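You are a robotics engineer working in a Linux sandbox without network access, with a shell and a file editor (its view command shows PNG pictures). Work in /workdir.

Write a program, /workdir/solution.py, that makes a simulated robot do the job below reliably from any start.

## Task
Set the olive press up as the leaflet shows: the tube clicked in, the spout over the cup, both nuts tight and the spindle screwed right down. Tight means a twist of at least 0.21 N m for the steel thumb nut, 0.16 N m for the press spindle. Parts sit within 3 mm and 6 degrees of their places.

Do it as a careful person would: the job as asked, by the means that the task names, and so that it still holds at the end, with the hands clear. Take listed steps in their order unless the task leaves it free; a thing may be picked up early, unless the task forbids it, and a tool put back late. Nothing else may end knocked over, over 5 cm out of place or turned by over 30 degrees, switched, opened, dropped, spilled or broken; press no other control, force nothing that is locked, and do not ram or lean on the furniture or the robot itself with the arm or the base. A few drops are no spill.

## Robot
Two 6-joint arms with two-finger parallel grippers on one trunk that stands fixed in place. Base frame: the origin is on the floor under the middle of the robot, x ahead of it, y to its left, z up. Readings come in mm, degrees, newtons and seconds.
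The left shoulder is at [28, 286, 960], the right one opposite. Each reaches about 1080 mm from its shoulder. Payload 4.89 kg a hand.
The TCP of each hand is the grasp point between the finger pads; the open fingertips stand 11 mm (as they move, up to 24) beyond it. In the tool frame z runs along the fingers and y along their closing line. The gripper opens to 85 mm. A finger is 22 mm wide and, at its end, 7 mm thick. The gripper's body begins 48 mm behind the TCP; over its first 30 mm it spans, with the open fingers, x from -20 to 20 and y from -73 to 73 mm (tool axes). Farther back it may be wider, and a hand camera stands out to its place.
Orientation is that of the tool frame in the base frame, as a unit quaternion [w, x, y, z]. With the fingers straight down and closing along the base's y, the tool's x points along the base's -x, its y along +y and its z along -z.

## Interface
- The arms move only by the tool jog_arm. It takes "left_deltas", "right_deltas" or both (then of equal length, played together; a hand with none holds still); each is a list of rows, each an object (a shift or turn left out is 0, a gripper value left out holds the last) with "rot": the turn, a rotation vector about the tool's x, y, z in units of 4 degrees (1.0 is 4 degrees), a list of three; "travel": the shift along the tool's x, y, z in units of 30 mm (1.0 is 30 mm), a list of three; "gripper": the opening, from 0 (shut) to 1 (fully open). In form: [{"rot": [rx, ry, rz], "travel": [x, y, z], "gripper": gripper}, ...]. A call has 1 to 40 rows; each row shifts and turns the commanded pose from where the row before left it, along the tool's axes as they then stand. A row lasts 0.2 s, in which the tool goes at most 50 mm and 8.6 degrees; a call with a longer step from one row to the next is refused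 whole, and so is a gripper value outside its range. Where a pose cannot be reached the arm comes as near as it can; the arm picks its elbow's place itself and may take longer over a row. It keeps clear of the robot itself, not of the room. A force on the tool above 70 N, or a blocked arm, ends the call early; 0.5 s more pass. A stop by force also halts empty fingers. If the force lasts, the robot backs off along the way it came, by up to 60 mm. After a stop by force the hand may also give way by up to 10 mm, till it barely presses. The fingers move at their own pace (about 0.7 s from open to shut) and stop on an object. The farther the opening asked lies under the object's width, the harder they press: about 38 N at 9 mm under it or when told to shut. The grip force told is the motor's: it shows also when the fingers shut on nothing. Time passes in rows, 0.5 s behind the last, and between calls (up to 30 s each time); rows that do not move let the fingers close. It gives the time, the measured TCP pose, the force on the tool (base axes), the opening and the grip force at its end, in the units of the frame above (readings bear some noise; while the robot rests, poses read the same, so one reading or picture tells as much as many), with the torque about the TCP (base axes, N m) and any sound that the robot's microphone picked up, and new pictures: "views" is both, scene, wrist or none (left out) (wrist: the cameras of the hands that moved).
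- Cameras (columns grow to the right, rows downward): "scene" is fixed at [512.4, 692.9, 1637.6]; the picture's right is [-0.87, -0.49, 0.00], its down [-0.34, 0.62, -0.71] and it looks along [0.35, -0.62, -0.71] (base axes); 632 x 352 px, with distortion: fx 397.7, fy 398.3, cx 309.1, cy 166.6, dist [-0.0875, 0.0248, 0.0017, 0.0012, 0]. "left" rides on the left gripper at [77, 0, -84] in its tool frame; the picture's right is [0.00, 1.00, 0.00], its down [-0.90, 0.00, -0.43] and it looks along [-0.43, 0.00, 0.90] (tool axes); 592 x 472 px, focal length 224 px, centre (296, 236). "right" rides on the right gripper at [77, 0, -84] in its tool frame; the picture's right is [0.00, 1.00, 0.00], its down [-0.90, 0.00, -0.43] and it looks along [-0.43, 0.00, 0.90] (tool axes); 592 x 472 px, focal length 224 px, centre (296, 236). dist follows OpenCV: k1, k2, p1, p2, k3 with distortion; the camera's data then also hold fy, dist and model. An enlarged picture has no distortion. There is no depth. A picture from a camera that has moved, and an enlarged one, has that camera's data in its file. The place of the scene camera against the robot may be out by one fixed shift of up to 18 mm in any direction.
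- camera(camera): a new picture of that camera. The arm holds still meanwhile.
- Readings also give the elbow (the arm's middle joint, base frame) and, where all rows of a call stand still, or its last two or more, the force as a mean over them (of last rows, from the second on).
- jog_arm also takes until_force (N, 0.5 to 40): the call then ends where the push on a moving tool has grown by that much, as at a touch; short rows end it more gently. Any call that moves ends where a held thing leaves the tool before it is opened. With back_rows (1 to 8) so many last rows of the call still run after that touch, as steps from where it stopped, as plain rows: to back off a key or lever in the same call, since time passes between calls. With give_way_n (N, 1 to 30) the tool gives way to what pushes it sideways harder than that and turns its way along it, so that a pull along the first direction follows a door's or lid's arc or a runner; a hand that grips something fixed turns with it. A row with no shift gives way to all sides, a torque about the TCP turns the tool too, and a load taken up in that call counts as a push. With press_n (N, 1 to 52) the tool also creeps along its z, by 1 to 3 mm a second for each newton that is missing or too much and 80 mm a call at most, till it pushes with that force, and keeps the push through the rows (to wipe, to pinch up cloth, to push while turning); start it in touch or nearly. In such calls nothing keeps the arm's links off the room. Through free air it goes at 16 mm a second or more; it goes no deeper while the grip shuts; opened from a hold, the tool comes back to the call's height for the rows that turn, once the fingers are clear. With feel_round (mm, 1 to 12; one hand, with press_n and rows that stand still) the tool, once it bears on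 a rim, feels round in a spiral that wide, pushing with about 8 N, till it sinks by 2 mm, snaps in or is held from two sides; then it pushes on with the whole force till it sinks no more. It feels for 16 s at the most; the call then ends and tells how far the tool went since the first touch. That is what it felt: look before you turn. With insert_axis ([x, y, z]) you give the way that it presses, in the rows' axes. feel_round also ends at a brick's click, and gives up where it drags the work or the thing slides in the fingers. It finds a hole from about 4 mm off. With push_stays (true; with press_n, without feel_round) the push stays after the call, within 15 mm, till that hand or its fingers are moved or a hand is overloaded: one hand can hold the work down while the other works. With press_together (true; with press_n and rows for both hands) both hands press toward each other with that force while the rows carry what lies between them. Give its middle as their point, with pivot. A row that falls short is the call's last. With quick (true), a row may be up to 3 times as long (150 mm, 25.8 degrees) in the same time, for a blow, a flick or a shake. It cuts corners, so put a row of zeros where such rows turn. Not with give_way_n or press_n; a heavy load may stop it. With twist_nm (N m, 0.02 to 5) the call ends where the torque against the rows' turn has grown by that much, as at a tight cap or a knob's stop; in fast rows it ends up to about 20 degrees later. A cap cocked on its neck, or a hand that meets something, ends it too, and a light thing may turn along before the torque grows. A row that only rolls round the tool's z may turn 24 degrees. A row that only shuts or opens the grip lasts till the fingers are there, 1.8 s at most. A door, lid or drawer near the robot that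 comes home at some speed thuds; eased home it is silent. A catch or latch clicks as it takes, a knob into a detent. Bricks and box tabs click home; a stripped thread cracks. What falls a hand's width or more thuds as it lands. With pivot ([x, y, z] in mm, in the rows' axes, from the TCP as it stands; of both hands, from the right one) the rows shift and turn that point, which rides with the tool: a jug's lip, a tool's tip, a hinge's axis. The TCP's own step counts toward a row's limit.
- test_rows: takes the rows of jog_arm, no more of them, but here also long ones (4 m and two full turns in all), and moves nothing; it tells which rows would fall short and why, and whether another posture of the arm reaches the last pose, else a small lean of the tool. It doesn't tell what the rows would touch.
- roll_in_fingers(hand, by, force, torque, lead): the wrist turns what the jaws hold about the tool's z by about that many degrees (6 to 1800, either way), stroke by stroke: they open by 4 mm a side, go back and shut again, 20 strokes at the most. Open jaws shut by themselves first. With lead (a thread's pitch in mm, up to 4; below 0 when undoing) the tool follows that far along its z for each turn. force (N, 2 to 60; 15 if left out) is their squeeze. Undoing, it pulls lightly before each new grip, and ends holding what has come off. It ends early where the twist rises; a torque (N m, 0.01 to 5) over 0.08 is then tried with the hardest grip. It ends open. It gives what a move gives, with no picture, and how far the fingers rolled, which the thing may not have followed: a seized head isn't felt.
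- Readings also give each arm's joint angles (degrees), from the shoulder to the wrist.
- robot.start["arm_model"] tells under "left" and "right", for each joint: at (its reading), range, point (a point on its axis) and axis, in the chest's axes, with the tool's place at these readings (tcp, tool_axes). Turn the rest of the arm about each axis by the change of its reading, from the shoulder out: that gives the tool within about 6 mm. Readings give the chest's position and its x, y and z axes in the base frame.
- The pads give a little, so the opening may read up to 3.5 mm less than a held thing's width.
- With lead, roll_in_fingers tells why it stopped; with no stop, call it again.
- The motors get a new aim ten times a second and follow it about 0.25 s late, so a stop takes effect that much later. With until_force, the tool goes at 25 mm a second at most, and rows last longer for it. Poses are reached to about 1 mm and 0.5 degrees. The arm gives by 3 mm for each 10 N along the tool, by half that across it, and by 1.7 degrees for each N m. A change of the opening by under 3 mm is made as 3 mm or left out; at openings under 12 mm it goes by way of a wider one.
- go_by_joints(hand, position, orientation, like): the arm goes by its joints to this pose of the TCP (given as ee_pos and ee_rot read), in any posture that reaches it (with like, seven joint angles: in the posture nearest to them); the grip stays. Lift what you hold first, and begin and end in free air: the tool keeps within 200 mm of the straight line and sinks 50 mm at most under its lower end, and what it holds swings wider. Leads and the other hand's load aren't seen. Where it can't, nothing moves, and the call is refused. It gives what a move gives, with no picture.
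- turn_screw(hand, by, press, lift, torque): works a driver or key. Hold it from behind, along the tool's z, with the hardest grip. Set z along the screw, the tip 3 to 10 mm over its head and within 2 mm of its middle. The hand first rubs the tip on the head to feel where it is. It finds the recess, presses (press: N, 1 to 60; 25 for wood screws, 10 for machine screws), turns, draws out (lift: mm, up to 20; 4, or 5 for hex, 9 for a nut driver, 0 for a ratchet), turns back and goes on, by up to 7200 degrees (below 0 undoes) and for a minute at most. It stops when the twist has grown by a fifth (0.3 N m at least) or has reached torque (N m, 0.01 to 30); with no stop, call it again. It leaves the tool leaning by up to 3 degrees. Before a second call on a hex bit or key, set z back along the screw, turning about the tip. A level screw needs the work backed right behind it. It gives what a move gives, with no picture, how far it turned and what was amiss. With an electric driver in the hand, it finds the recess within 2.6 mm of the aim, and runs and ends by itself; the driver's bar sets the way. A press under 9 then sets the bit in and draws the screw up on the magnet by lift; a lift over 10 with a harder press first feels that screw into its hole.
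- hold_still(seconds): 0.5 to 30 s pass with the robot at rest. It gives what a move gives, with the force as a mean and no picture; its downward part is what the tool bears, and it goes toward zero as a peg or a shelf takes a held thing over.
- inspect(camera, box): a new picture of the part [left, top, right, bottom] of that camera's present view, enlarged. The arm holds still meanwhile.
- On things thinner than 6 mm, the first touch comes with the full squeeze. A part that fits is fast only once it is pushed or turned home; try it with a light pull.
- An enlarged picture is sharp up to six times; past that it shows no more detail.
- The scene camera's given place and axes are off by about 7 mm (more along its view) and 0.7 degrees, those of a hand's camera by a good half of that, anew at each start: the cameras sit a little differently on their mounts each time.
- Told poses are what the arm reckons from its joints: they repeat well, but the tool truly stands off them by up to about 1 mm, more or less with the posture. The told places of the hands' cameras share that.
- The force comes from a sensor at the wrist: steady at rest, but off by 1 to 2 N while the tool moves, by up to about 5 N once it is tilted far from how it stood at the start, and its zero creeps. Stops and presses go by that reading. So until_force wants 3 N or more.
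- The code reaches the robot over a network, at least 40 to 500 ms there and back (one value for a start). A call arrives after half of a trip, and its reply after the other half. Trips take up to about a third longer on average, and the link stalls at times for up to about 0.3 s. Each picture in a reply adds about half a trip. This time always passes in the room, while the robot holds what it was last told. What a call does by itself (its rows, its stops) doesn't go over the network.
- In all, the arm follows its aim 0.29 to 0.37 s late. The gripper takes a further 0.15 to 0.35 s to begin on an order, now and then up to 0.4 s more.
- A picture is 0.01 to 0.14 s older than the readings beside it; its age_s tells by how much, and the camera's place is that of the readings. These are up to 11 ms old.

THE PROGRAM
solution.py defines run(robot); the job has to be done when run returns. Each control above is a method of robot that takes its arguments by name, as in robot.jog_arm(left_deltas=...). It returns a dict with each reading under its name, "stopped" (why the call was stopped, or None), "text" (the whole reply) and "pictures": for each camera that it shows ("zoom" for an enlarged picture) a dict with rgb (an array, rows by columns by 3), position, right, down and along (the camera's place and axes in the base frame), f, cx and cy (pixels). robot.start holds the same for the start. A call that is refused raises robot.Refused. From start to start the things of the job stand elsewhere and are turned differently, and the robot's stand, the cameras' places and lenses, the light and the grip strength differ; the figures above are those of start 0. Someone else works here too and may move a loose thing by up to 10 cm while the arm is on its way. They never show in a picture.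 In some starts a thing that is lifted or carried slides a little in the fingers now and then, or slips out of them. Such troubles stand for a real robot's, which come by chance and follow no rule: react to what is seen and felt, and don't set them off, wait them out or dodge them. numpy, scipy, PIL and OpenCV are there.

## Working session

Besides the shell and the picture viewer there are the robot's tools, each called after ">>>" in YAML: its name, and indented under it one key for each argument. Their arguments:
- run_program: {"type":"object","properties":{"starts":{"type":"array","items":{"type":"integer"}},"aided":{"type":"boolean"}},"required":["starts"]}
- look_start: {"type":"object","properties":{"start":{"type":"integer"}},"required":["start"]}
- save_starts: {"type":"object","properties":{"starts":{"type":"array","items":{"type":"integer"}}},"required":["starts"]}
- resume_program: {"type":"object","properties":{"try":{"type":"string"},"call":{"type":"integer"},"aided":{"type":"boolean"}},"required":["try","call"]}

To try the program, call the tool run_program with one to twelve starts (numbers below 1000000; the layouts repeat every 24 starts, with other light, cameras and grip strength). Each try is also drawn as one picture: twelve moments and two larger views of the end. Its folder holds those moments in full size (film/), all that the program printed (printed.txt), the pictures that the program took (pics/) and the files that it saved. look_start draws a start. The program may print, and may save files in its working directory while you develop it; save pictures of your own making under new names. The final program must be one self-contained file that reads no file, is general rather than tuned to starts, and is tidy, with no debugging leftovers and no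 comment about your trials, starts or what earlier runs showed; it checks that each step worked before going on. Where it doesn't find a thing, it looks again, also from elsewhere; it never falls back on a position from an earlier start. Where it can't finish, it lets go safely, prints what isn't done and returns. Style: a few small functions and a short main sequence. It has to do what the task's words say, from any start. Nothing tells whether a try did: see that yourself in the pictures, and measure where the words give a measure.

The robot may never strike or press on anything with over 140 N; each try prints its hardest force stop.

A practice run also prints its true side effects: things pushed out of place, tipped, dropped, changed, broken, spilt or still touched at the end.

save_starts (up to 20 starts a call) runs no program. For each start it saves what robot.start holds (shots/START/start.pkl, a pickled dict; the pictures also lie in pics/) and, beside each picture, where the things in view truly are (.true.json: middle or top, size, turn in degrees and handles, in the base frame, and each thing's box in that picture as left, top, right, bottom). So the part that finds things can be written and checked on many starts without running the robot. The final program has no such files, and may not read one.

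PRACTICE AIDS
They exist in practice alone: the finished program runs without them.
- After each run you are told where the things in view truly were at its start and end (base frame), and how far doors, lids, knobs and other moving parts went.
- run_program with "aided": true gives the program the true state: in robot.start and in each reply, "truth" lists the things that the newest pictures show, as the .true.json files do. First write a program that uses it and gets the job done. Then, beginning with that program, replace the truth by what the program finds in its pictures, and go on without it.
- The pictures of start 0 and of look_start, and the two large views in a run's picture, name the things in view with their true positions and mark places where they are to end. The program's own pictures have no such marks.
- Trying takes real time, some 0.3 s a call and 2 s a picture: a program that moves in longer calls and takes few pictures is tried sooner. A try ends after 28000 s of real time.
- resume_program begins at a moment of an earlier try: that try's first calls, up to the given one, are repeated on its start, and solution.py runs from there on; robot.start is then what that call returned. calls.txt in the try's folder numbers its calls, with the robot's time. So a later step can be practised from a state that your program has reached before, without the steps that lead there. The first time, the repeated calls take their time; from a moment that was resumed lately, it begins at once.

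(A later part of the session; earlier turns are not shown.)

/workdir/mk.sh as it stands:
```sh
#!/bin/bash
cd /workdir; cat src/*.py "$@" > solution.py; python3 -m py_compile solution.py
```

```bash
cd /workdir && cat src/80_steps.py dev/harness.py dev/full.py
```

```text
# ---------------------------------------------------------------- the steps

ATTEMPTS = 6
TUBE_TOP = 878.0
LOWEST_RELEASE, FINGER_ROOM = 860.0, 25.0       # for a level layer with a finger under it: over the pan's rim, over the stack
PAN_SEAT = shift(0.8, 0.9, BED)                 # the layers settle towards the hand that lets them go, so it leans the other way


@dataclasses.dataclass
class Thread:
    length: float           # from its first bite to tight
    pitch: float
    torque: float           # N m
    grasps: list


NUT_THREAD = Thread(7.5, 1.25, 0.33, NUT.grasps)
SPINDLE_THREAD = Thread(12.5, 3.0, 0.28, [grasp(shift(z=65) @ pointing(0, tilt) @ shift(z=12), 55, tilt / 8) for tilt in (20, 30, 40)])


def sits(thing, goal):
    miss = between(goal, thing.pose)
    log('sits', thing.part.name, miss, thing.mark, truth(thing.part.name, z=goal[2, 3]))
    return True


def put(arms, loose, part, seat, release_at=None):
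    """Gets a part from the table into its seat; returns the arm that did so and the part's pose in the press's frame."""
    arm = found = None
    for _ in range(ATTEMPTS):
        try:
            arm, goal = bring(arms, part, loose, seat if release_at is None else release_at, found)
            fit_in(arm, part, goal, 8 if release_at is None else 0)
        except Trouble as trouble:
            print(f'Trying again: {trouble}.')
            log('TROUBLE', trouble, truth(part.name))
            for each in arms:
                back_off(each, part)
            continue
        thing = look_in_press(arm, part, seat)
        if sits(thing, arm.press @ seat):
            loose.remove(part)
            arm.blocks[part.name, len(loose)] = part.blocks(arm.press @ seat)
            save_state(f'{13 - len(loose)}{part.name}', arms, [p.name for p in loose])
            return arm, inverse(arm.press) @ thing.pose
        found = (arm, thing) if thing.mark > 0.4 else None
    raise Trouble(f'the {part.name} is not in its place')


def click_tube(arm, axis):
    """Presses on the tube's top with the edge of the shut fingers until it clicks."""
    top, blocks = arm.press @ axis @ shift(z=TUBE_TOP), np.array(arm.blocks['press'], float)
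    tools = [(tilt, top @ pointing(azimuth, tilt) @ shift(-11, 0, -tip_length(0))) for azimuth in range(-60, 61, 15) for tilt in (15, 25, 35)]
    _, tool = max(tools, key=lambda entry: arm.ease((entry[1], shift(z=30) @ entry[1]), False, 0, blocks) - entry[0] / 5)
    arm.sounds = ''
    arm.grip(0)
    arm.go(shift(z=30) @ tool)
    arm.settle(shift(z=8) @ tool)
    free = arm.feel()
    for depth in range(0, 52, 4):
        arm.follow(shift(z=-depth) @ tool)
        if 'snap' in arm.sounds or arm.force[2] - free[2] > 58:
            break
    log('click', depth, arm.force - free, arm.pose[:3, 3] - tool[:3, 3], tool[:3, 2])
    arm.move(shift(z=30) @ tool, step=10)
    if 'snap' not in arm.sounds:
        raise Trouble('the tube did not click')


def stack_layers(arms, loose, axis):
    """Threads mats and disc on the tube; returns the height of the stack's top."""
    top = PAN_FLOOR
    for part in (MAT, MAT, DISC, MAT, MAT):
        thickness = part.grasps[0].width
        put(arms, loose, part, axis @ shift(z=top + thickness / 2), axis @ shift(z=max(LOWEST_RELEASE, top + FINGER_ROOM)))
        top += thickness
    return top


def plan_strokes(arms, seat, thread):
    """The arm, the grasp, the part's pose at the start of a stroke and the stroke's angle that suit best."""
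    plans = []
    for arm, way, swing, azimuth in itertools.product(arms, thread.grasps, (60, 90, 120), range(-30, 121, 15)):
        start, blocks = arm.press @ seat @ spin('z', azimuth), arm.obstacles('table')
        tools = [start @ shift(z=height) @ spin('z', -angle) @ way.hold
                 for angle in range(0, swing + 1, 30) for height in (1.5, thread.length + 25)]
        plans.append((arm.ease(tools, False, way.width + 12, blocks) + swing / 6 - way.cost, arm, way, start, swing))
    ease, *plan = max(plans, key=lambda plan: plan[0])
    log('strokes', ease, plan[0].side, plan[1].cost * 8, bearing(plan[2][:, 0]), plan[3])
    if ease == -math.inf:
        raise Trouble('no room to turn')
    return plan


def twist(arm, axis):
    """The torque with which the tool turns a thing clockwise about an upright axis."""
    return arm.moment[2] + np.cross((arm.pose - axis)[:3, 3] / 1000, arm.force)[2]


def stroke(arm, part, thread, way, start, swing, gently):
    """Grips, turns clockwise, lets go and swings back; returns the angle, whether it met a stop and the last torque."""
    def helix(angles, sink=0):
        return [start @ shift(z=-sink - thread.pitch * angle / 360) @ spin('z', -angle) @ way.hold for angle in angles]

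    free = twist(arm, start)
    close_on(arm, way, part)
    if gently:
        for tool in helix(range(2, 60, 2)):
            arm.follow(tool)
            log('    step', twist(arm, start) - free)
            if twist(arm, start) - free > thread.torque + 0.03:
                break
        stopped = twist(arm, start) - free > thread.torque / 2
    else:
        stopped = arm.follow(*helix(np.arange(6, swing + 1, 6), 1), twist_nm=0.15)
    angle, torque = -bearing((inverse(start) @ arm.pose @ inverse(way.hold))[:, 0]), twist(arm, start)
    arm.grip(way.width + 12)
    torque -= twist(arm, start)
    arm.move(*helix(np.linspace(angle, 0, math.ceil(abs(angle) / 6.9) + 2), thread.pitch * angle / 720))
    return angle, bool(stopped), torque


def screw_down(arms, loose, part, seat, thread):
    """Sets a nut or the spindle on its thread and turns it down until it is tight."""
    arm, _ = put(arms, loose, part, shift(z=thread.length) @ seat)
    del arm.blocks[part.name, len(loose)]
    arm, way, start, swing = plan_strokes(arms, seat, thread)
    height, stopped = thread.length, False
    arm.blocks[part.name, len(loose)] = part.blocks(start @ shift(z=height))
    arm.grip(way.width + 12)
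    arm.go(start @ shift(z=height) @ way.hold @ BACK)
    reach(arm, start @ shift(z=height) @ way.hold, part)
    for _ in range(80):
        angle, stopped, torque = stroke(arm, part, thread, way, start @ shift(z=height), swing, stopped)
        height -= thread.pitch * angle / 360
        log('stroke', angle, stopped, torque, height, arm.force, truth(part.name, 'block', z=860))
        if torque > thread.torque or height < -6:
            break
    arm.move(arm.aim @ BACK, step=10)
    arm.blocks[part.name, len(loose)] = part.blocks(start)
    if torque < thread.torque or not sits(look_in_press(arm, part, seat), arm.press @ seat):
        raise Trouble(f'the {part.name} is not tight')


def set_up(arms):
    loose = [CUP, PAN, TUBE, MAT, MAT, DISC, MAT, MAT, BLOCK, BEAM, NUT, NUT, SPINDLE]
    survey(arms, loose)
    save_state('0cal', arms, [p.name for p in loose])
    put(arms, loose, CUP, shift(RING_X, 0, BOARD))
    _, pan = put(arms, loose, PAN, PAN_SEAT)
    axis = shift(*pan[:2, 3])
    arm, _ = put(arms, loose, TUBE, axis @ shift(z=PAN_FLOOR + 2))
    click_tube(arm, axis)
    pan = look_in_press(arm, PAN, PAN_SEAT)
    sits(pan, arm.press @ PAN_SEAT)
    axis = shift(*(inverse(arm.press) @ pan.pose)[:2, 3])
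    top = stack_layers(arms, loose, axis)
    put(arms, loose, BLOCK, axis @ shift(z=top))
    put(arms, loose, BEAM, shift(z=SHOULDERS))
    for y in POSTS:
        screw_down(arms, loose, NUT, shift(0, y, BEAM_TOP), NUT_THREAD)
    screw_down(arms, loose, SPINDLE, shift(z=top + 36), SPINDLE_THREAD)


import pickle, os, time
np.set_printoptions(suppress=True, precision=2, linewidth=200)
_LOG = open('log.txt', 'w')
_ST = dict(calls=0, clock=0, n=0, truth=None)
def log(*a):
    _LOG.write(f"[{_ST['calls']} {_ST['clock']:.0f}s] " + ' '.join(f'{x:.2f}' if isinstance(x, float) else str(x) for x in a) + '\n'); _LOG.flush()
class Wrap:
    def __init__(s, robot): s._r = robot; s.start = _ST['start'] = robot.start; s.Refused = robot.Refused
    def __getattr__(s, k):
        f = getattr(s._r, k)
        def g(**kw):
            _ST['calls'] += 1
            r = f(**kw)
            _ST['clock'] = r.get('clock', _ST['clock'])
            if r.get('truth'): _ST['truth'] = r['truth']
            for l in r.get('text', '').split('\n'):
                if l and not l.startswith(('clock', 'left_', 'right_', 'chest')) and k != 'inspect' and 'as much as was asked' not in l: log('   TEXT', l[:230])
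            if r.get('stopped') and 'as much as was asked' not in r['stopped']:
                for h in ('left', 'right'):
                    if h + '_deltas' in kw: log('   at', np.array(r[h + '_ee_pos']), r[h + '_force'], r[h + '_opening'])
            return r
        return g
def _slim(p):
    d = dict(vars(p)); d['rgb'] = d['rgb'].astype(np.uint8); return d
def _shot(tag, pictures, items, data=None):
    _ST['n'] += 1; ims = []
    for pic in pictures:
        im = np.ascontiguousarray(pic.rgb[..., ::-1].astype(np.uint8))
        for outline, pose in items:
            e = outline(carry(inverse(pose), pic.camera[:3, 3])); X = carry(pose, e[:, :3])
            for u, k in zip(pic.project(X), pic.shows(X)):
                cv2.circle(im, tuple(int(round(a * 8)) for a in np.clip(u, -999, 9999)), 8, (0, 255, 0) if k else (255, 0, 255), -1, cv2.LINE_AA, 3)
        cv2.putText(im, f"{_ST['calls']} {tag}", (4, 20), 0, 0.7, (0, 255, 255), 2); ims.append(im)
    name = f"f{_ST['calls']:04d}_{tag.split()[0]}"
    cv2.imwrite(name + '.jpg', np.hstack(ims))
    pickle.dump(([_slim(p) for p in pictures], [T for _, T in items], data), open(name + '.pkl', 'wb'))
_PICS = []
_snap = Arm.snap
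def _snap2(self, *a):
    _PICS.append(_snap(self, *a)); del _PICS[:-4]; return _PICS[-1]
Arm.snap = _snap2
_look_at, _look_round, _both = look_at, look_round, look_with_both
def look_at(arm, part, guess, *a, **k):
    t = _look_at(arm, part, guess, *a, **k); _shot(f'look_{part.name} {t.mark:.2f}', _PICS[-1:], [(part.outline, t.pose)], guess); return t
def look_round(arm, *a):
    _look_round(arm, *a); _shot('round', _PICS[-1:], [(t.part.outline, t.pose) for t in arm.things], arm.press)
def look_with_both(arm, part, guesses, axes, stiffness):
    t = _both(arm, part, guesses, axes, stiffness)
    _shot(f"{'hold' if stiffness is IN_THE_JAWS else 'seat'}_{part.name} {t.mark:.2f}", _PICS[-2:], [(part.close_outline or part.outline, t.pose)], (guesses, axes, arm.press, _ST['truth'])); return t
def truth(*names, z=None):
    return sorted({(*map(int, t['centre']), int(t['yaw']), t['tilt']) for t in _ST['truth'] or [] if t['name'].split()[-1] in names and t['name'] != 'spindle block' and (z is None or -6 < t['centre'][2] - z < 120)})
_KEYS = ('load', 'correction', 'aim', 'mount', 'press', 'held', 'pose', 'joints', 'opening', 'wood', 'rest')
def save_state(name, arms, extra=None):
    log('STATE', name)
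    arms = sorted(arms, key=lambda A: A.side)
    things = [[(t.part.name, t.pose, t.mark) for t in A.things] for A in arms]
    pickle.dump(dict(calls=_ST['calls'], clock=_ST['clock'], blocks={k: v for k, v in arms[0].blocks.items() if isinstance(k, (str, tuple))}, things=things, extra=extra,
                     arms=[{k: getattr(A, k) for k in _KEYS} for A in arms], start={k: v for k, v in _ST['start'].items() if k != 'truth'}), open(f'state_{name}.pkl', 'wb'))
def load_state(robot, path):
    st = pickle.load(open(path, 'rb'))
    now = getattr(robot, 'start', None)
    robot.start = _ST['start'] = st['start']
    L, R = Arm(robot, 'left', st['blocks']), Arm(robot, 'right', st['blocks']); L.other, R.other = R, L
    for A, d, things in zip((L, R), st['arms'], st['things']):
        A.__dict__.update(d); A.things = [Thing(globals()[n.upper()], T, m) for n, T, m in things]
        A.blocks.update({t: t.part.blocks(t.pose) for t in A.things})
        if now and A.side + '_ee_pos' in now:
            was = A.pose; A.read(now)
            if norm(between(was, A.pose)) > 1: log('RESUME DIFFERS', A.side, between(was, A.pose)); A.aim = A.pose
    _ST['calls'] = st['calls']
    return L, R, st['extra']
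def truth_poses(start):
    import json, glob
    seen = {}
    if not isinstance(start, int): seen = {(t['name'], tuple(t['centre'])): t for t in start}
    for f in glob.glob(f'/workdir/shots/{start}/pics/*.true.json') if isinstance(start, int) else []:
        for t in json.load(open(f))['things']: seen[(t['name'], tuple(t['centre']))] = t
    out = {}
    for (n, c), t in sorted(seen.items()):
        n = n if n == 'spindle block' else n.split()[-1]
        T = shift(*c) @ spin('z', t['yaw'])
        T = dict(pan=T @ spin('z', 90) @ shift(14.5, 0, -12), beam=T @ spin('z', 90) @ shift(z=-12), tube=T @ spin('y', 90) @ shift(z=-31),
                 spindle=T @ spin('z', -90) @ spin('y', t['tilt']) @ shift(z=-36.5), mat=T @ spin('z', 90) @ spin('y', 90), disc=T @ spin('z', 90) @ spin('y', 90)).get(n, T @ shift(z=740 - c[2]))
        out.setdefault(n, []).append(T)
    return out
def new_cell(robot):
    blocks = {'table': [TABLE_BLOCK], 'unseen': [(*TABLE_BLOCK[:6], 945)], 'rack': []}
    L, R = Arm(robot, 'left', blocks), Arm(robot, 'right', blocks); L.other, R.other = R, L
    return L, R
def run(robot):
    import traceback
    robot = Wrap(robot)
    L, R = new_cell(robot)
    try: set_up((R, L)); log('DONE')
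    except Exception: log('FAILED', traceback.format_exc()[-900:])
```

```bash
cd /workdir && ./mk.sh dev/harness.py dev/full.py
```

```text
(no output)
```

>>> run_program:
  starts: [0,1,2,8,10,13]
  aided: true

```text
start 0: the program ran to its end; ended at 1918 s after 956 calls; force stops 0; side effects: press spindle is still touched; picture: runs/028_start0/film.png
truly, at the start (base frame, mm): blue tasting cup middle [898.0, 396.0, 763.0], turned -112.0 degrees; spouted oil pan middle [830.0, 234.0, 752.0], turned -97.0 degrees; woven press mat middle [927.0, -250.0, 806.0], turned -16.0 degrees; woven press mat middle [913.0, -300.0, 806.0], turned -16.0 degrees; steel press disc middle [871.0, -450.0, 806.0], turned -16.0 degrees; woven press mat middle [899.0, -350.0, 806.0], turned -16.0 degrees; woven press mat middle [885.0, -400.0, 806.0], turned -16.0 degrees; wooden pressure block middle [708.0, -277.0, 758.0], turned -121.0 degrees; red cross beam middle [1030.0, 297.0, 752.0], turned 66.0 degrees; centre tube middle [692.0, 248.0, 751.0], turned 73.0 degrees; steel thumb nut middle [656.0, -437.0, 748.0], turned -103.0 degrees; steel thumb nut middle [723.0, -400.0, 748.0], turned -131.0 degrees; press spindle middle [727.0, -472.0, 781.0], turned -97.0 degrees
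truly, at the end (base frame, mm): blue tasting cup middle [753.0, -50.0, 777.0], turned -121.0 degrees; spouted oil pan middle [856.0, -51.0, 822.0], turned -90.0 degrees; woven press mat middle [869.0, -51.0, 843.0], turned -25.0 degrees; woven press mat middle [869.0, -51.0, 853.0], turned -15.0 degrees; steel press disc middle [869.0, -51.0, 836.0], turned -6.0 degrees; woven press mat middle [869.0, -51.0, 819.0], turned -39.0 degrees; woven press mat middle [869.0, -51.0, 829.0], turned -15.0 degrees; wooden pressure block middle [872.0, -50.0, 876.0], turned -102.0 degrees; red cross beam middle [870.0, -49.0, 916.0], turned -90.0 degrees; centre tube middle [871.0, -50.0, 845.0], turned 141.0 degrees; steel thumb nut middle [870.0, -155.0, 936.0], turned -91.0 degrees; steel thumb nut middle [870.0, 55.0, 936.0], turned -53.0 degrees; press spindle middle [870.0, -49.0, 943.0], turned -90.0 degrees; leaflet middle [1163.0, -114.0, 873.0], turned -93.0 degrees; mat rack middle [899.0, -350.0, 761.0], turned -106.0 degrees
Trying again: the pan has shifted in the fingers.

start 1: the program ran to its end; ended at 1908 s after 929 calls; force stops 2, the hardest at 74 N; side effects: press spindle is still touched; picture: runs/028_start1/film.png
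truly, at the start (base frame, mm): blue tasting cup middle [796.0, 456.0, 763.0], turned 71.0 degrees; spouted oil pan middle [726.0, 211.0, 752.0], turned -81.0 degrees; woven press mat middle [933.0, -246.0, 806.0], turned -5.0 degrees; woven press mat middle [928.0, -297.0, 806.0], turned -5.0 degrees; steel press disc middle [914.0, -453.0, 806.0], turned -5.0 degrees; woven press mat middle [923.0, -349.0, 806.0], turned -5.0 degrees; woven press mat middle [919.0, -401.0, 806.0], turned -5.0 degrees; wooden pressure block middle [713.0, -242.0, 758.0], turned -143.0 degrees; red cross beam middle [977.0, 360.0, 752.0], turned -155.0 degrees; centre tube middle [696.0, 414.0, 751.0], turned 80.0 degrees; steel thumb nut middle [679.0, -410.0, 748.0], turned 164.0 degrees; steel thumb nut middle [755.0, -359.0, 748.0], turned -71.0 degrees; press spindle middle [774.0, -566.0, 757.0], turned -114.0 degrees
truly, at the end (base frame, mm): blue tasting cup middle [752.0, -50.0, 777.0], turned 61.0 degrees; spouted oil pan middle [856.0, -51.0, 822.0], turned -90.0 degrees; woven press mat middle [869.0, -51.0, 853.0], turned 76.0 degrees; woven press mat middle [869.0, -52.0, 843.0], turned 85.0 degrees; steel press disc middle [868.0, -52.0, 836.0], turned -5.0 degrees; woven press mat middle [869.0, -51.0, 829.0], turned 46.0 degrees; woven press mat middle [869.0, -51.0, 819.0], turned 46.0 degrees; wooden pressure block middle [871.0, -50.0, 876.0], turned -163.0 degrees; red cross beam middle [870.0, -49.0, 916.0], turned 90.0 degrees; centre tube middle [870.0, -51.0, 845.0], turned 147.0 degrees; steel thumb nut middle [870.0, 55.0, 936.0], turned 176.0 degrees; steel thumb nut middle [870.0, -155.0, 936.0], turned -57.0 degrees; press spindle middle [870.0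, -49.0, 943.0], turned 150.0 degrees; leaflet middle [1168.0, -128.0, 873.0], turned -94.0 degrees; mat rack middle [923.0, -349.0, 761.0], turned -95.0 degrees
Trying again: the beam is no longer where it was.
Trying again: the nut would not go into its place.
Trying again: the right arm did not get through (stopped in row 3 (right hand): the force on the tool passed its limit at 74 N (the readings are from after the stop); the commanded pose is now the measured one).
Trying again: the fingers met something at the spindle.

start 2: the program ran to its end; ended at 739 s after 245 calls; force stops 0; side effects: none; picture: runs/028_start2/film.png
truly, at the start (base frame, mm): blue tasting cup middle [851.0, 450.0, 763.0], turned -118.0 degrees; spouted oil pan middle [719.0, 306.0, 752.0], turned -80.0 degrees; woven press mat middle [916.0, -132.0, 806.0], turned 5.0 degrees; woven press mat middle [921.0, -184.0, 806.0], turned 5.0 degrees; steel press disc middle [936.0, -339.0, 806.0], turned 5.0 degrees; woven press mat middle [926.0, -236.0, 806.0], turned 5.0 degrees; woven press mat middle [931.0, -288.0, 806.0], turned 5.0 degrees; wooden pressure block middle [659.0, -138.0, 758.0], turned -17.0 degrees; red cross beam middle [990.0, 434.0, 752.0], turned 90.0 degrees; centre tube middle [735.0, 498.0, 751.0], turned -74.0 degrees; steel thumb nut middle [646.0, -257.0, 748.0], turned 146.0 degrees; steel thumb nut middle [779.0, -250.0, 748.0], turned 120.0 degrees; press spindle middle [721.0, -377.0, 776.0], turned 80.0 degrees; spindle block middle [685.0, -370.0, 755.0], turned -108.0 degrees
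truly, at the end (base frame, mm): blue tasting cup middle [753.0, 50.0, 777.0], turned -129.0 degrees; spouted oil pan middle [855.0, 51.0, 822.0], turned -89.0 degrees; woven press mat middle [916.0, -132.0, 806.0], turned 5.0 degrees; woven press mat middle [921.0, -184.0, 806.0], turned 5.0 degrees; steel press disc middle [936.0, -339.0, 806.0], turned 5.0 degrees; woven press mat middle [926.0, -236.0, 806.0], turned 5.0 degrees; woven press mat middle [931.0, -288.0, 806.0], turned 5.0 degrees; wooden pressure block middle [659.0, -138.0, 758.0], turned -17.0 degrees; red cross beam middle [990.0, 434.0, 752.0], turned 90.0 degrees; centre tube middle [870.0, 99.0, 836.0], turned -177.0 degrees; steel thumb nut middle [646.0, -257.0, 748.0], turned 146.0 degrees; steel thumb nut middle [779.0, -250.0, 748.0], turned 120.0 degrees; press spindle middle [721.0, -377.0, 776.0], turned 80.0 degrees; spindle block middle [685.0, -370.0, 755.0], turned -108.0 degrees
Trying again: the left arm did not get through (stopped in row 36 (left hand): the held thing left the tool; the commanded pose is now the measured one).
Trying again: the tube was not found.
Trying again: the tube was not found.
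Trying again: the tube was not found.
Trying again: the tube was not found.
Trying again: the tube was not found.

start 8: the program ran to its end; ended at 2135 s after 1257 calls; force stops 0; side effects: press spindle is still touched; picture: runs/028_start8/film.png
truly, at the start (base frame, mm): blue tasting cup middle [926.0, 401.0, 763.0], turned -28.0 degrees; spouted oil pan middle [788.0, 182.0, 752.0], turned 33.0 degrees; woven press mat middle [910.0, -283.0, 806.0], turned 2.0 degrees; woven press mat middle [912.0, -335.0, 806.0], turned 2.0 degrees; steel press disc middle [919.0, -491.0, 806.0], turned 2.0 degrees; woven press mat middle [915.0, -387.0, 806.0], turned 2.0 degrees; woven press mat middle [917.0, -439.0, 806.0], turned 2.0 degrees; wooden pressure block middle [752.0, -267.0, 758.0], turned -171.0 degrees; red cross beam middle [1021.0, 125.0, 752.0], turned -65.0 degrees; centre tube middle [787.0, 438.0, 751.0], turned 67.0 degrees; steel thumb nut middle [691.0, -385.0, 748.0], turned 115.0 degrees; steel thumb nut middle [806.0, -387.0, 748.0], turned 74.0 degrees; press spindle middle [716.0, -482.0, 757.0], turned 33.0 degrees; spindle block middle [756.0, -455.0, 755.0], turned -88.0 degrees
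truly, at the end (base frame, mm): blue tasting cup middle [803.0, -50.0, 777.0], turned -48.0 degrees; spouted oil pan middle [907.0, -50.0, 822.0], turned -89.0 degrees; woven press mat middle [920.0, -50.0, 853.0], turned -26.0 degrees; woven press mat middle [920.0, -51.0, 829.0], turned -37.0 degrees; steel press disc middle [920.0, -51.0, 836.0], turned -5.0 degrees; woven press mat middle [920.0, -51.0, 819.0], turned -3.0 degrees; woven press mat middle [920.0, -51.0, 843.0], turned 5.0 degrees; wooden pressure block middle [922.0, -50.0, 876.0], turned -151.0 degrees; red cross beam middle [920.0, -51.0, 916.0], turned -90.0 degrees; centre tube middle [921.0, -50.0, 845.0], turned 159.0 degrees; steel thumb nut middle [920.0, -155.0, 936.0], turned 139.0 degrees; steel thumb nut middle [920.0, 55.0, 936.0], turned 143.0 degrees; press spindle middle [920.0, -51.0, 943.0], turned -40.0 degrees; leaflet middle [1214.0, -30.0, 873.0], turned -89.0 degrees; mat rack middle [915.0, -387.0, 761.0], turned -88.0 degrees

start 10: the program ran to its end; ended at 1714 s after 836 calls; force stops 0; side effects: press spindle is still touched; picture: runs/028_start10/film.png
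truly, at the start (base frame, mm): blue tasting cup middle [839.0, 324.0, 763.0], turned 126.0 degrees; spouted oil pan middle [735.0, 153.0, 752.0], turned -80.0 degrees; woven press mat middle [939.0, -331.0, 806.0], turned -11.0 degrees; woven press mat middle [930.0, -383.0, 806.0], turned -11.0 degrees; steel press disc middle [901.0, -536.0, 806.0], turned -11.0 degrees; woven press mat middle [920.0, -434.0, 806.0], turned -11.0 degrees; woven press mat middle [910.0, -485.0, 806.0], turned -11.0 degrees; wooden pressure block middle [656.0, -328.0, 758.0], turned 35.0 degrees; red cross beam middle [972.0, 232.0, 752.0], turned 99.0 degrees; centre tube middle [762.0, 424.0, 751.0], turned 75.0 degrees; steel thumb nut middle [665.0, -491.0, 748.0], turned -102.0 degrees; steel thumb nut middle [784.0, -367.0, 748.0], turned 3.0 degrees; press spindle middle [779.0, -498.0, 781.0], turned -90.0 degrees
truly, at the end (base frame, mm): blue tasting cup middle [753.0, -100.0, 777.0], turned 114.0 degrees; spouted oil pan middle [855.0, -99.0, 822.0], turned -90.0 degrees; woven press mat middle [869.0, -99.0, 853.0], turned -25.0 degrees; woven press mat middle [868.0, -100.0, 829.0], turned 66.0 degrees; steel press disc middle [867.0, -100.0, 836.0], turned 4.0 degrees; woven press mat middle [870.0, -100.0, 819.0], turned -18.0 degrees; woven press mat middle [868.0, -100.0, 843.0], turned -4.0 degrees; wooden pressure block middle [870.0, -99.0, 876.0], turned 45.0 degrees; red cross beam middle [870.0, -100.0, 916.0], turned 90.0 degrees; centre tube middle [869.0, -99.0, 845.0], turned 147.0 degrees; steel thumb nut middle [870.0, 5.0, 936.0], turned -72.0 degrees; steel thumb nut middle [870.0, -205.0, 936.0], turned 19.0 degrees; press spindle middle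 [870.0, -100.0, 943.0], turned -90.0 degrees; leaflet middle [1163.0, -181.0, 873.0], turned -101.0 degrees; mat rack middle [920.0, -434.0, 761.0], turned -101.0 degrees
Trying again: the fingers missed the cup.

start 13: the program ran to its end; ended at 1654 s after 776 calls; force stops 0; side effects: press spindle is still touched; picture: runs/028_start13/film.png
truly, at the start (base frame, mm): blue tasting cup middle [765.0, 334.0, 763.0], turned 104.0 degrees; spouted oil pan middle [742.0, 188.0, 752.0], turned -87.0 degrees; woven press mat middle [907.0, -261.0, 806.0], turned -2.0 degrees; woven press mat middle [905.0, -313.0, 806.0], turned -2.0 degrees; steel press disc middle [901.0, -469.0, 806.0], turned -2.0 degrees; woven press mat middle [904.0, -365.0, 806.0], turned -2.0 degrees; woven press mat middle [902.0, -417.0, 806.0], turned -2.0 degrees; wooden pressure block middle [726.0, -252.0, 758.0], turned -122.0 degrees; red cross beam middle [942.0, 264.0, 752.0], turned -56.0 degrees; centre tube middle [635.0, 322.0, 751.0], turned 176.0 degrees; steel thumb nut middle [778.0, -581.0, 748.0], turned -50.0 degrees; steel thumb nut middle [718.0, -381.0, 748.0], turned -159.0 degrees; press spindle middle [876.0, -604.0, 757.0], turned -180.0 degrees
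truly, at the end (base frame, mm): blue tasting cup middle [753.0, -50.0, 777.0], turned 75.0 degrees; spouted oil pan middle [856.0, -51.0, 822.0], turned -90.0 degrees; woven press mat middle [869.0, -51.0, 853.0], turned -26.0 degrees; woven press mat middle [868.0, -52.0, 829.0], turned -35.0 degrees; steel press disc middle [868.0, -52.0, 836.0], turned 49.0 degrees; woven press mat middle [869.0, -52.0, 819.0], turned -26.0 degrees; woven press mat middle [869.0, -52.0, 843.0], turned 55.0 degrees; wooden pressure block middle [870.0, -50.0, 876.0], turned -122.0 degrees; red cross beam middle [871.0, -51.0, 916.0], turned -90.0 degrees; centre tube middle [870.0, -51.0, 845.0], turned 173.0 degrees; steel thumb nut middle [870.0, 55.0, 936.0], turned -19.0 degrees; steel thumb nut middle [870.0, -155.0, 936.0], turned -115.0 degrees; press spindle middle [871.0, -51.0, 943.0], turned 89.0 degrees; leaflet middle [1169.0, -25.0, 873.0], turned -84.0 degrees; mat rack middle [904.0, -366.0, 761.0], turned -92.0 degrees
```

```bash
cd /workdir; for s in 0 1 8 10 13; do echo == $s; tail -n 22 runs/028_start$s/log.txt | cut -c1-260; done
```

```text
== 0
[952 1911s]    TEXT right joints allow a turn about the tool's z of: [250.0, -90.0]
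[953 1912s]    TEXT right joints allow a turn about the tool's z of: [250.0, -90.0]
[954 1913s]    TEXT right joints allow a turn about the tool's z of: [250.0, -90.0]
[955 1916s]    TEXT right joints allow a turn about the tool's z of: [250.0, -90.0]
[956 1918s]    TEXT right joints allow a turn about the tool's z of: [250.0, -90.0]
[956 1918s] FAILED Traceback (most recent call last):
  File "solution.py", line 1354, in run
    try: set_up((R, L)); log('DONE')
         ~~~~~~^^^^^^^^
  File "solution.py", line 1258, in set_up
    screw_down(arms, loose, SPINDLE, shift(z=top + 36), SPINDLE_THREAD)
    ~~~~~~~~~~^^^^^^^^^^^^^^^^^^^^^^^^^^^^^^^^^^^^^^^^^^^^^^^^^^^^^^^^^
  File "solution.py", line 1230, in screw_down
    angle, stopped, torque = stroke(arm, part, thread, way, start @ shift(z=height), swing, stopped)
                             ~~~~~~^^^^^^^^^^^^^^^^^^^^^^^^^^^^^^^^^^^^^^^^^^^^^^^^^^^^^^^^^^^^^^^^^
  File "solution.py", line 1202, in stroke
    close_on(arm, way, part)
    ~~~~~~~~^^^^^^^^^^^^^^^^
  File "solution.py", line 978, in close_on
    raise Trouble(f'the fingers missed the {part.name}')
<run_path>.Trouble: the fingers missed the spindle

== 1
[927 1903s]    TEXT stops so far: 2, the hardest at 74 N
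[928 1906s]    TEXT right joints allow a turn about the tool's z of: [250.0, -90.0]
[928 1906s]    TEXT stops so far: 2, the hardest at 74 N
[929 1908s]    TEXT right joints allow a turn about the tool's z of: [250.0, -90.0]
[929 1908s]    TEXT stops so far: 2, the hardest at 74 N
[929 1908s] FAILED Traceback (most recent call last):
  File "solution.py", line 1354, in run
    try: set_up((R, L)); log('DONE')
         ~~~~~~^^^^^^^^
  File "solution.py", line 1258, in set_up
    screw_down(arms, loose, SPINDLE, shift(z=top + 36), SPINDLE_THREAD)
    ~~~~~~~~~~^^^^^^^^^^^^^^^^^^^^^^^^^^^^^^^^^^^^^^^^^^^^^^^^^^^^^^^^^
  File "solution.py", line 1230, in screw_down
    angle, stopped, torque = stroke(arm, part, thread, way, start @ shift(z=height), swing, stopped)
                             ~~~~~~^^^^^^^^^^^^^^^^^^^^^^^^^^^^^^^^^^^^^^^^^^^^^^^^^^^^^^^^^^^^^^^^^
  File "solution.py", line 1202, in stroke
    close_on(arm, way, part)
    ~~~~~~~~^^^^^^^^^^^^^^^^
  File "solution.py", line 978, in close_on
    raise Trouble(f'the fingers missed the {part.name}')
<run_path>.Trouble: the fingers missed the spindle

== 8
[1254 2128s]    at [916.5 -51.9 977.6] [2.0, -1.6, -1.0] 51.50
[1255 2129s]    TEXT right joints allow a turn about the tool's z of: [170.0, -170.0]
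[1256 2132s]    TEXT right joints allow a turn about the tool's z of: [240.0, -110.0]
[1256 2132s] stroke 63.78 True -0.02 11.97 [ 0.3 -0.2  1. ] [(920, -51, 943, -39, 0), (922, -50, 876, -151, 0)]
[1257 2135s]    TEXT right joints allow a turn about the tool's z of: [240.0, -110.0]
[1257 2135s] FAILED Traceback (most recent call last):
  File "solution.py", line 1354, in run
    try: set_up((R, L)); log('DONE')
         ~~~~~~^^^^^^^^
  File "solution.py", line 1258, in set_up
    screw_down(arms, loose, SPINDLE, shift(z=top + 36), SPINDLE_THREAD)
    ~~~~~~~~~~^^^^^^^^^^^^^^^^^^^^^^^^^^^^^^^^^^^^^^^^^^^^^^^^^^^^^^^^^
  File "solution.py", line 1230, in screw_down
    angle, stopped, torque = stroke(arm, part, thread, way, start @ shift(z=height), swing, stopped)
                             ~~~~~~^^^^^^^^^^^^^^^^^^^^^^^^^^^^^^^^^^^^^^^^^^^^^^^^^^^^^^^^^^^^^^^^^
  File "solution.py", line 1202, in stroke
    close_on(arm, way, part)
    ~~~~~~~~^^^^^^^^^^^^^^^^
  File "solution.py", line 978, in close_on
    raise Trouble(f'the fingers missed the {part.name}')
<run_path>.Trouble: the fingers missed the spindle

== 10
[832 1707s]    TEXT right joints allow a turn about the tool's z of: [260.0, -90.0]
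[833 1709s]    TEXT right joints allow a turn about the tool's z of: [260.0, -90.0]
[834 1710s]    TEXT right joints allow a turn about the tool's z of: [260.0, -90.0]
[835 1713s]    TEXT right joints allow a turn about the tool's z of: [250.0, -90.0]
[836 1714s]    TEXT right joints allow a turn about the tool's z of: [250.0, -90.0]
[836 1714s] FAILED Traceback (most recent call last):
  File "solution.py", line 1354, in run
    try: set_up((R, L)); log('DONE')
         ~~~~~~^^^^^^^^
  File "solution.py", line 1258, in set_up
    screw_down(arms, loose, SPINDLE, shift(z=top + 36), SPINDLE_THREAD)
    ~~~~~~~~~~^^^^^^^^^^^^^^^^^^^^^^^^^^^^^^^^^^^^^^^^^^^^^^^^^^^^^^^^^
  File "solution.py", line 1230, in screw_down
    angle, stopped, torque = stroke(arm, part, thread, way, start @ shift(z=height), swing, stopped)
                             ~~~~~~^^^^^^^^^^^^^^^^^^^^^^^^^^^^^^^^^^^^^^^^^^^^^^^^^^^^^^^^^^^^^^^^^
  File "solution.py", line 1202, in stroke
    close_on(arm, way, part)
    ~~~~~~~~^^^^^^^^^^^^^^^^
  File "solution.py", line 978, in close_on
    raise Trouble(f'the fingers missed the {part.name}')
<run_path>.Trouble: the fingers missed the spindle

== 13
[772 1647s]    TEXT right joints allow a turn about the tool's z of: [250.0, -90.0]
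[773 1648s]    TEXT right joints allow a turn about the tool's z of: [250.0, -90.0]
[774 1650s]    TEXT right joints allow a turn about the tool's z of: [250.0, -90.0]
[775 1652s]    TEXT right joints allow a turn about the tool's z of: [250.0, -90.0]
[776 1654s]    TEXT right joints allow a turn about the tool's z of: [250.0, -90.0]
[776 1654s] FAILED Traceback (most recent call last):
  File "solution.py", line 1354, in run
    try: set_up((R, L)); log('DONE')
         ~~~~~~^^^^^^^^
  File "solution.py", line 1258, in set_up
    screw_down(arms, loose, SPINDLE, shift(z=top + 36), SPINDLE_THREAD)
    ~~~~~~~~~~^^^^^^^^^^^^^^^^^^^^^^^^^^^^^^^^^^^^^^^^^^^^^^^^^^^^^^^^^
  File "solution.py", line 1230, in screw_down
    angle, stopped, torque = stroke(arm, part, thread, way, start @ shift(z=height), swing, stopped)
                             ~~~~~~^^^^^^^^^^^^^^^^^^^^^^^^^^^^^^^^^^^^^^^^^^^^^^^^^^^^^^^^^^^^^^^^^
  File "solution.py", line 1202, in stroke
    close_on(arm, way, part)
    ~~~~~~~~^^^^^^^^^^^^^^^^
  File "solution.py", line 978, in close_on
    raise Trouble(f'the fingers missed the {part.name}')
<run_path>.Trouble: the fingers missed the spindle
```

View /workdir/runs/028_start0/film.png

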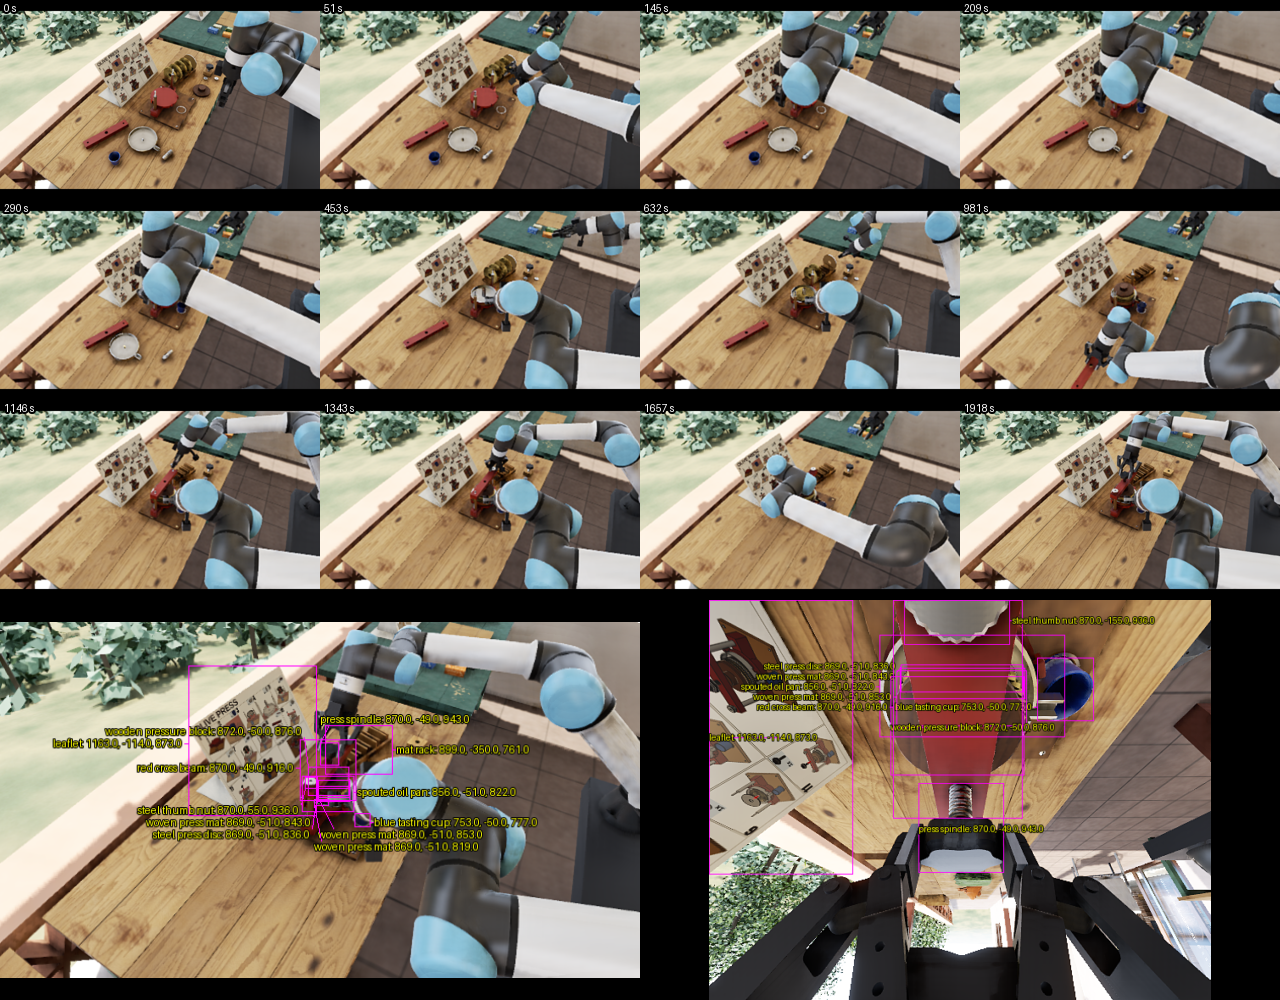

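```bash
cd /workdir && sed -i "s/and 'as much as was asked' not in l:/and 'as much as was asked' not in l and 'joints allow' not in l and 'stops so far' not in l:/" dev/harness.py; cat > dev/lg.sh <<'E'
#!/bin/bash
grep -v -e 'joints allow' -e 'stops so far' "$1"
E
chmod +x dev/lg.sh; for s in 0 8; do echo == $s; dev/lg.sh runs/028_start$s/log.txt | grep -n -A200 'STATE 12nut' | grep -v -e '   down' | grep -A60 'closer spindle' | cut -c1-220; done; tail -n 5 runs/028_start0/calls.txt | cut -c1-300
```

```text
== 0
405-[911 1842s] closer spindle [ 727.03 -474.94  743.  ] 0.98888886
406-[911 1842s] plan spindle True 107.58 [-18.  34. 114. 175.  85. -10.] [ 18.  46.  60. 133.  99.  16.]
407-[915 1851s] seen spindle [-0.46  1.29  0.   -0.   -0.    0.29] 0.5924962
408-[920 1860s] grip spindle 54.70 [-0.6  0.3  0.3]
409-[925 1871s] hold spindle [ 1.21 -0.03 -0.53  0.26  1.41  0.43] 0.70
421-[943 1896s] lower [-0.95  1.66 -1.64] [0.4 1.7 8.6] [-0.92  1.88]
422-[950 1906s] sits spindle [-0.56  0.32 -0.11 -0.04  0.08  0.14] 0.78 [(870, -49, 943, -90, 0)]
423-[950 1906s] STATE 13spindle
424-[950 1906s] strokes 64.10 right 30.00 89.79 120
425-[951 1908s] aim off [-1.31 -0.11 -0.9   0.01  0.16  0.06]
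426-[956 1918s] FAILED Traceback (most recent call last):
427-  File "solution.py", line 1354, in run
428-    try: set_up((R, L)); log('DONE')
429-         ~~~~~~^^^^^^^^
430-  File "solution.py", line 1258, in set_up
431-    screw_down(arms, loose, SPINDLE, shift(z=top + 36), SPINDLE_THREAD)
432-    ~~~~~~~~~~^^^^^^^^^^^^^^^^^^^^^^^^^^^^^^^^^^^^^^^^^^^^^^^^^^^^^^^^^
433-  File "solution.py", line 1230, in screw_down
434-    angle, stopped, torque = stroke(arm, part, thread, way, start @ shift(z=height), swing, stopped)
435-                             ~~~~~~^^^^^^^^^^^^^^^^^^^^^^^^^^^^^^^^^^^^^^^^^^^^^^^^^^^^^^^^^^^^^^^^^
436-  File "solution.py", line 1202, in stroke
437-    close_on(arm, way, part)
438-    ~~~~~~~~^^^^^^^^^^^^^^^^
439-  File "solution.py", line 978, in close_on
440-    raise Trouble(f'the fingers missed the {part.name}')
441-<run_path>.Trouble: the fingers missed the spindle
442-
== 8
709-[1174 1988s] closer spindle [ 697.25 -451.05  747.5 ] 0.5895514
710-[1174 1988s] plan spindle False 97.55 [-38.  51. 121. 213.  41. -60.] [ -3.  36. 105. 156.  89. -93.]
711-[1178 2000s] seen spindle [ 0.2  -0.09  0.64 -0.13  0.23  5.81] 0.47242168
712-[1185 2012s] grip spindle 21.20 [ 1.4 -2.9  0. ]
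723-[1201 2036s] lower [1.55 0.31 2.12] [ 3.4 -0.6 10.9] [0.8  0.35]
724-[1207 2048s] round right spindle [ 715. -321.] 0.58; stand [ 757. -454.] 1.00;
725-[1208 2048s] closer spindle [ 680.36 -319.59  747.5 ] 0.6310844
726-[1208 2048s] plan spindle True 105.22 [ -3.  50.  71. 102.  89.  -2.] [ 19.  53.  66. 172. 106.  11.]
727-[1212 2057s] seen spindle [-0.24 -0.5  -0.79  0.02 -0.   -0.54] 0.7458637
728-[1217 2066s] grip spindle 54.80 [0.6 0.2 2.3]
729-[1222 2077s] hold spindle [-1.49  0.89  0.64 -3.08 -0.43 -2.28] 0.79
741-[1238 2099s] lower [ 0.16 -1.33  0.61] [ 1.6 -0.5 11.4] [ 0.25 -1.12]
742-[1244 2107s] sits spindle [-0.69 -0.84  0.51  0.02  0.06 -4.43] 0.80 [(920, -51, 943, 25, 0)]
743-[1244 2107s] STATE 13spindle
744-[1244 2107s] strokes 58.18 right 40.00 74.95 90
745-[1254 2128s]    TEXT stopped in row 12 (right hand): the torque grew by the amount asked; the commanded pose is now the measured one
746-[1254 2128s]    at [916.5 -51.9 977.6] [2.0, -1.6, -1.0] 51.50
747-[1256 2132s] stroke 63.78 True -0.02 11.97 [ 0.3 -0.2  1. ] [(920, -51, 943, -39, 0), (922, -50, 876, -151, 0)]
748-[1257 2135s] FAILED Traceback (most recent call last):
749-  File "solution.py", line 1354, in run
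750-    try: set_up((R, L)); log('DONE')
751-         ~~~~~~^^^^^^^^
752-  File "solution.py", line 1258, in set_up
753-    screw_down(arms, loose, SPINDLE, shift(z=top + 36), SPINDLE_THREAD)
754-    ~~~~~~~~~~^^^^^^^^^^^^^^^^^^^^^^^^^^^^^^^^^^^^^^^^^^^^^^^^^^^^^^^^^
755-  File "solution.py", line 1230, in screw_down
756-    angle, stopped, torque = stroke(arm, part, thread, way, start @ shift(z=height), swing, stopped)
757-                             ~~~~~~^^^^^^^^^^^^^^^^^^^^^^^^^^^^^^^^^^^^^^^^^^^^^^^^^^^^^^^^^^^^^^^^^
758-  File "solution.py", line 1202, in stroke
759-    close_on(arm, way, part)
760-    ~~~~~~~~^^^^^^^^^^^^^^^^
761-  File "solution.py", line 978, in close_on
762-    raise Trouble(f'the fingers missed the {part.name}')
763-<run_path>.Trouble: the fingers missed the spindle
764-
952 1910.7 s jog_arm
953 1911.6 s jog_arm
954 1913.1 s jog_arm
955 1916.1 s jog_arm
956 1918.2 s jog_arm
```

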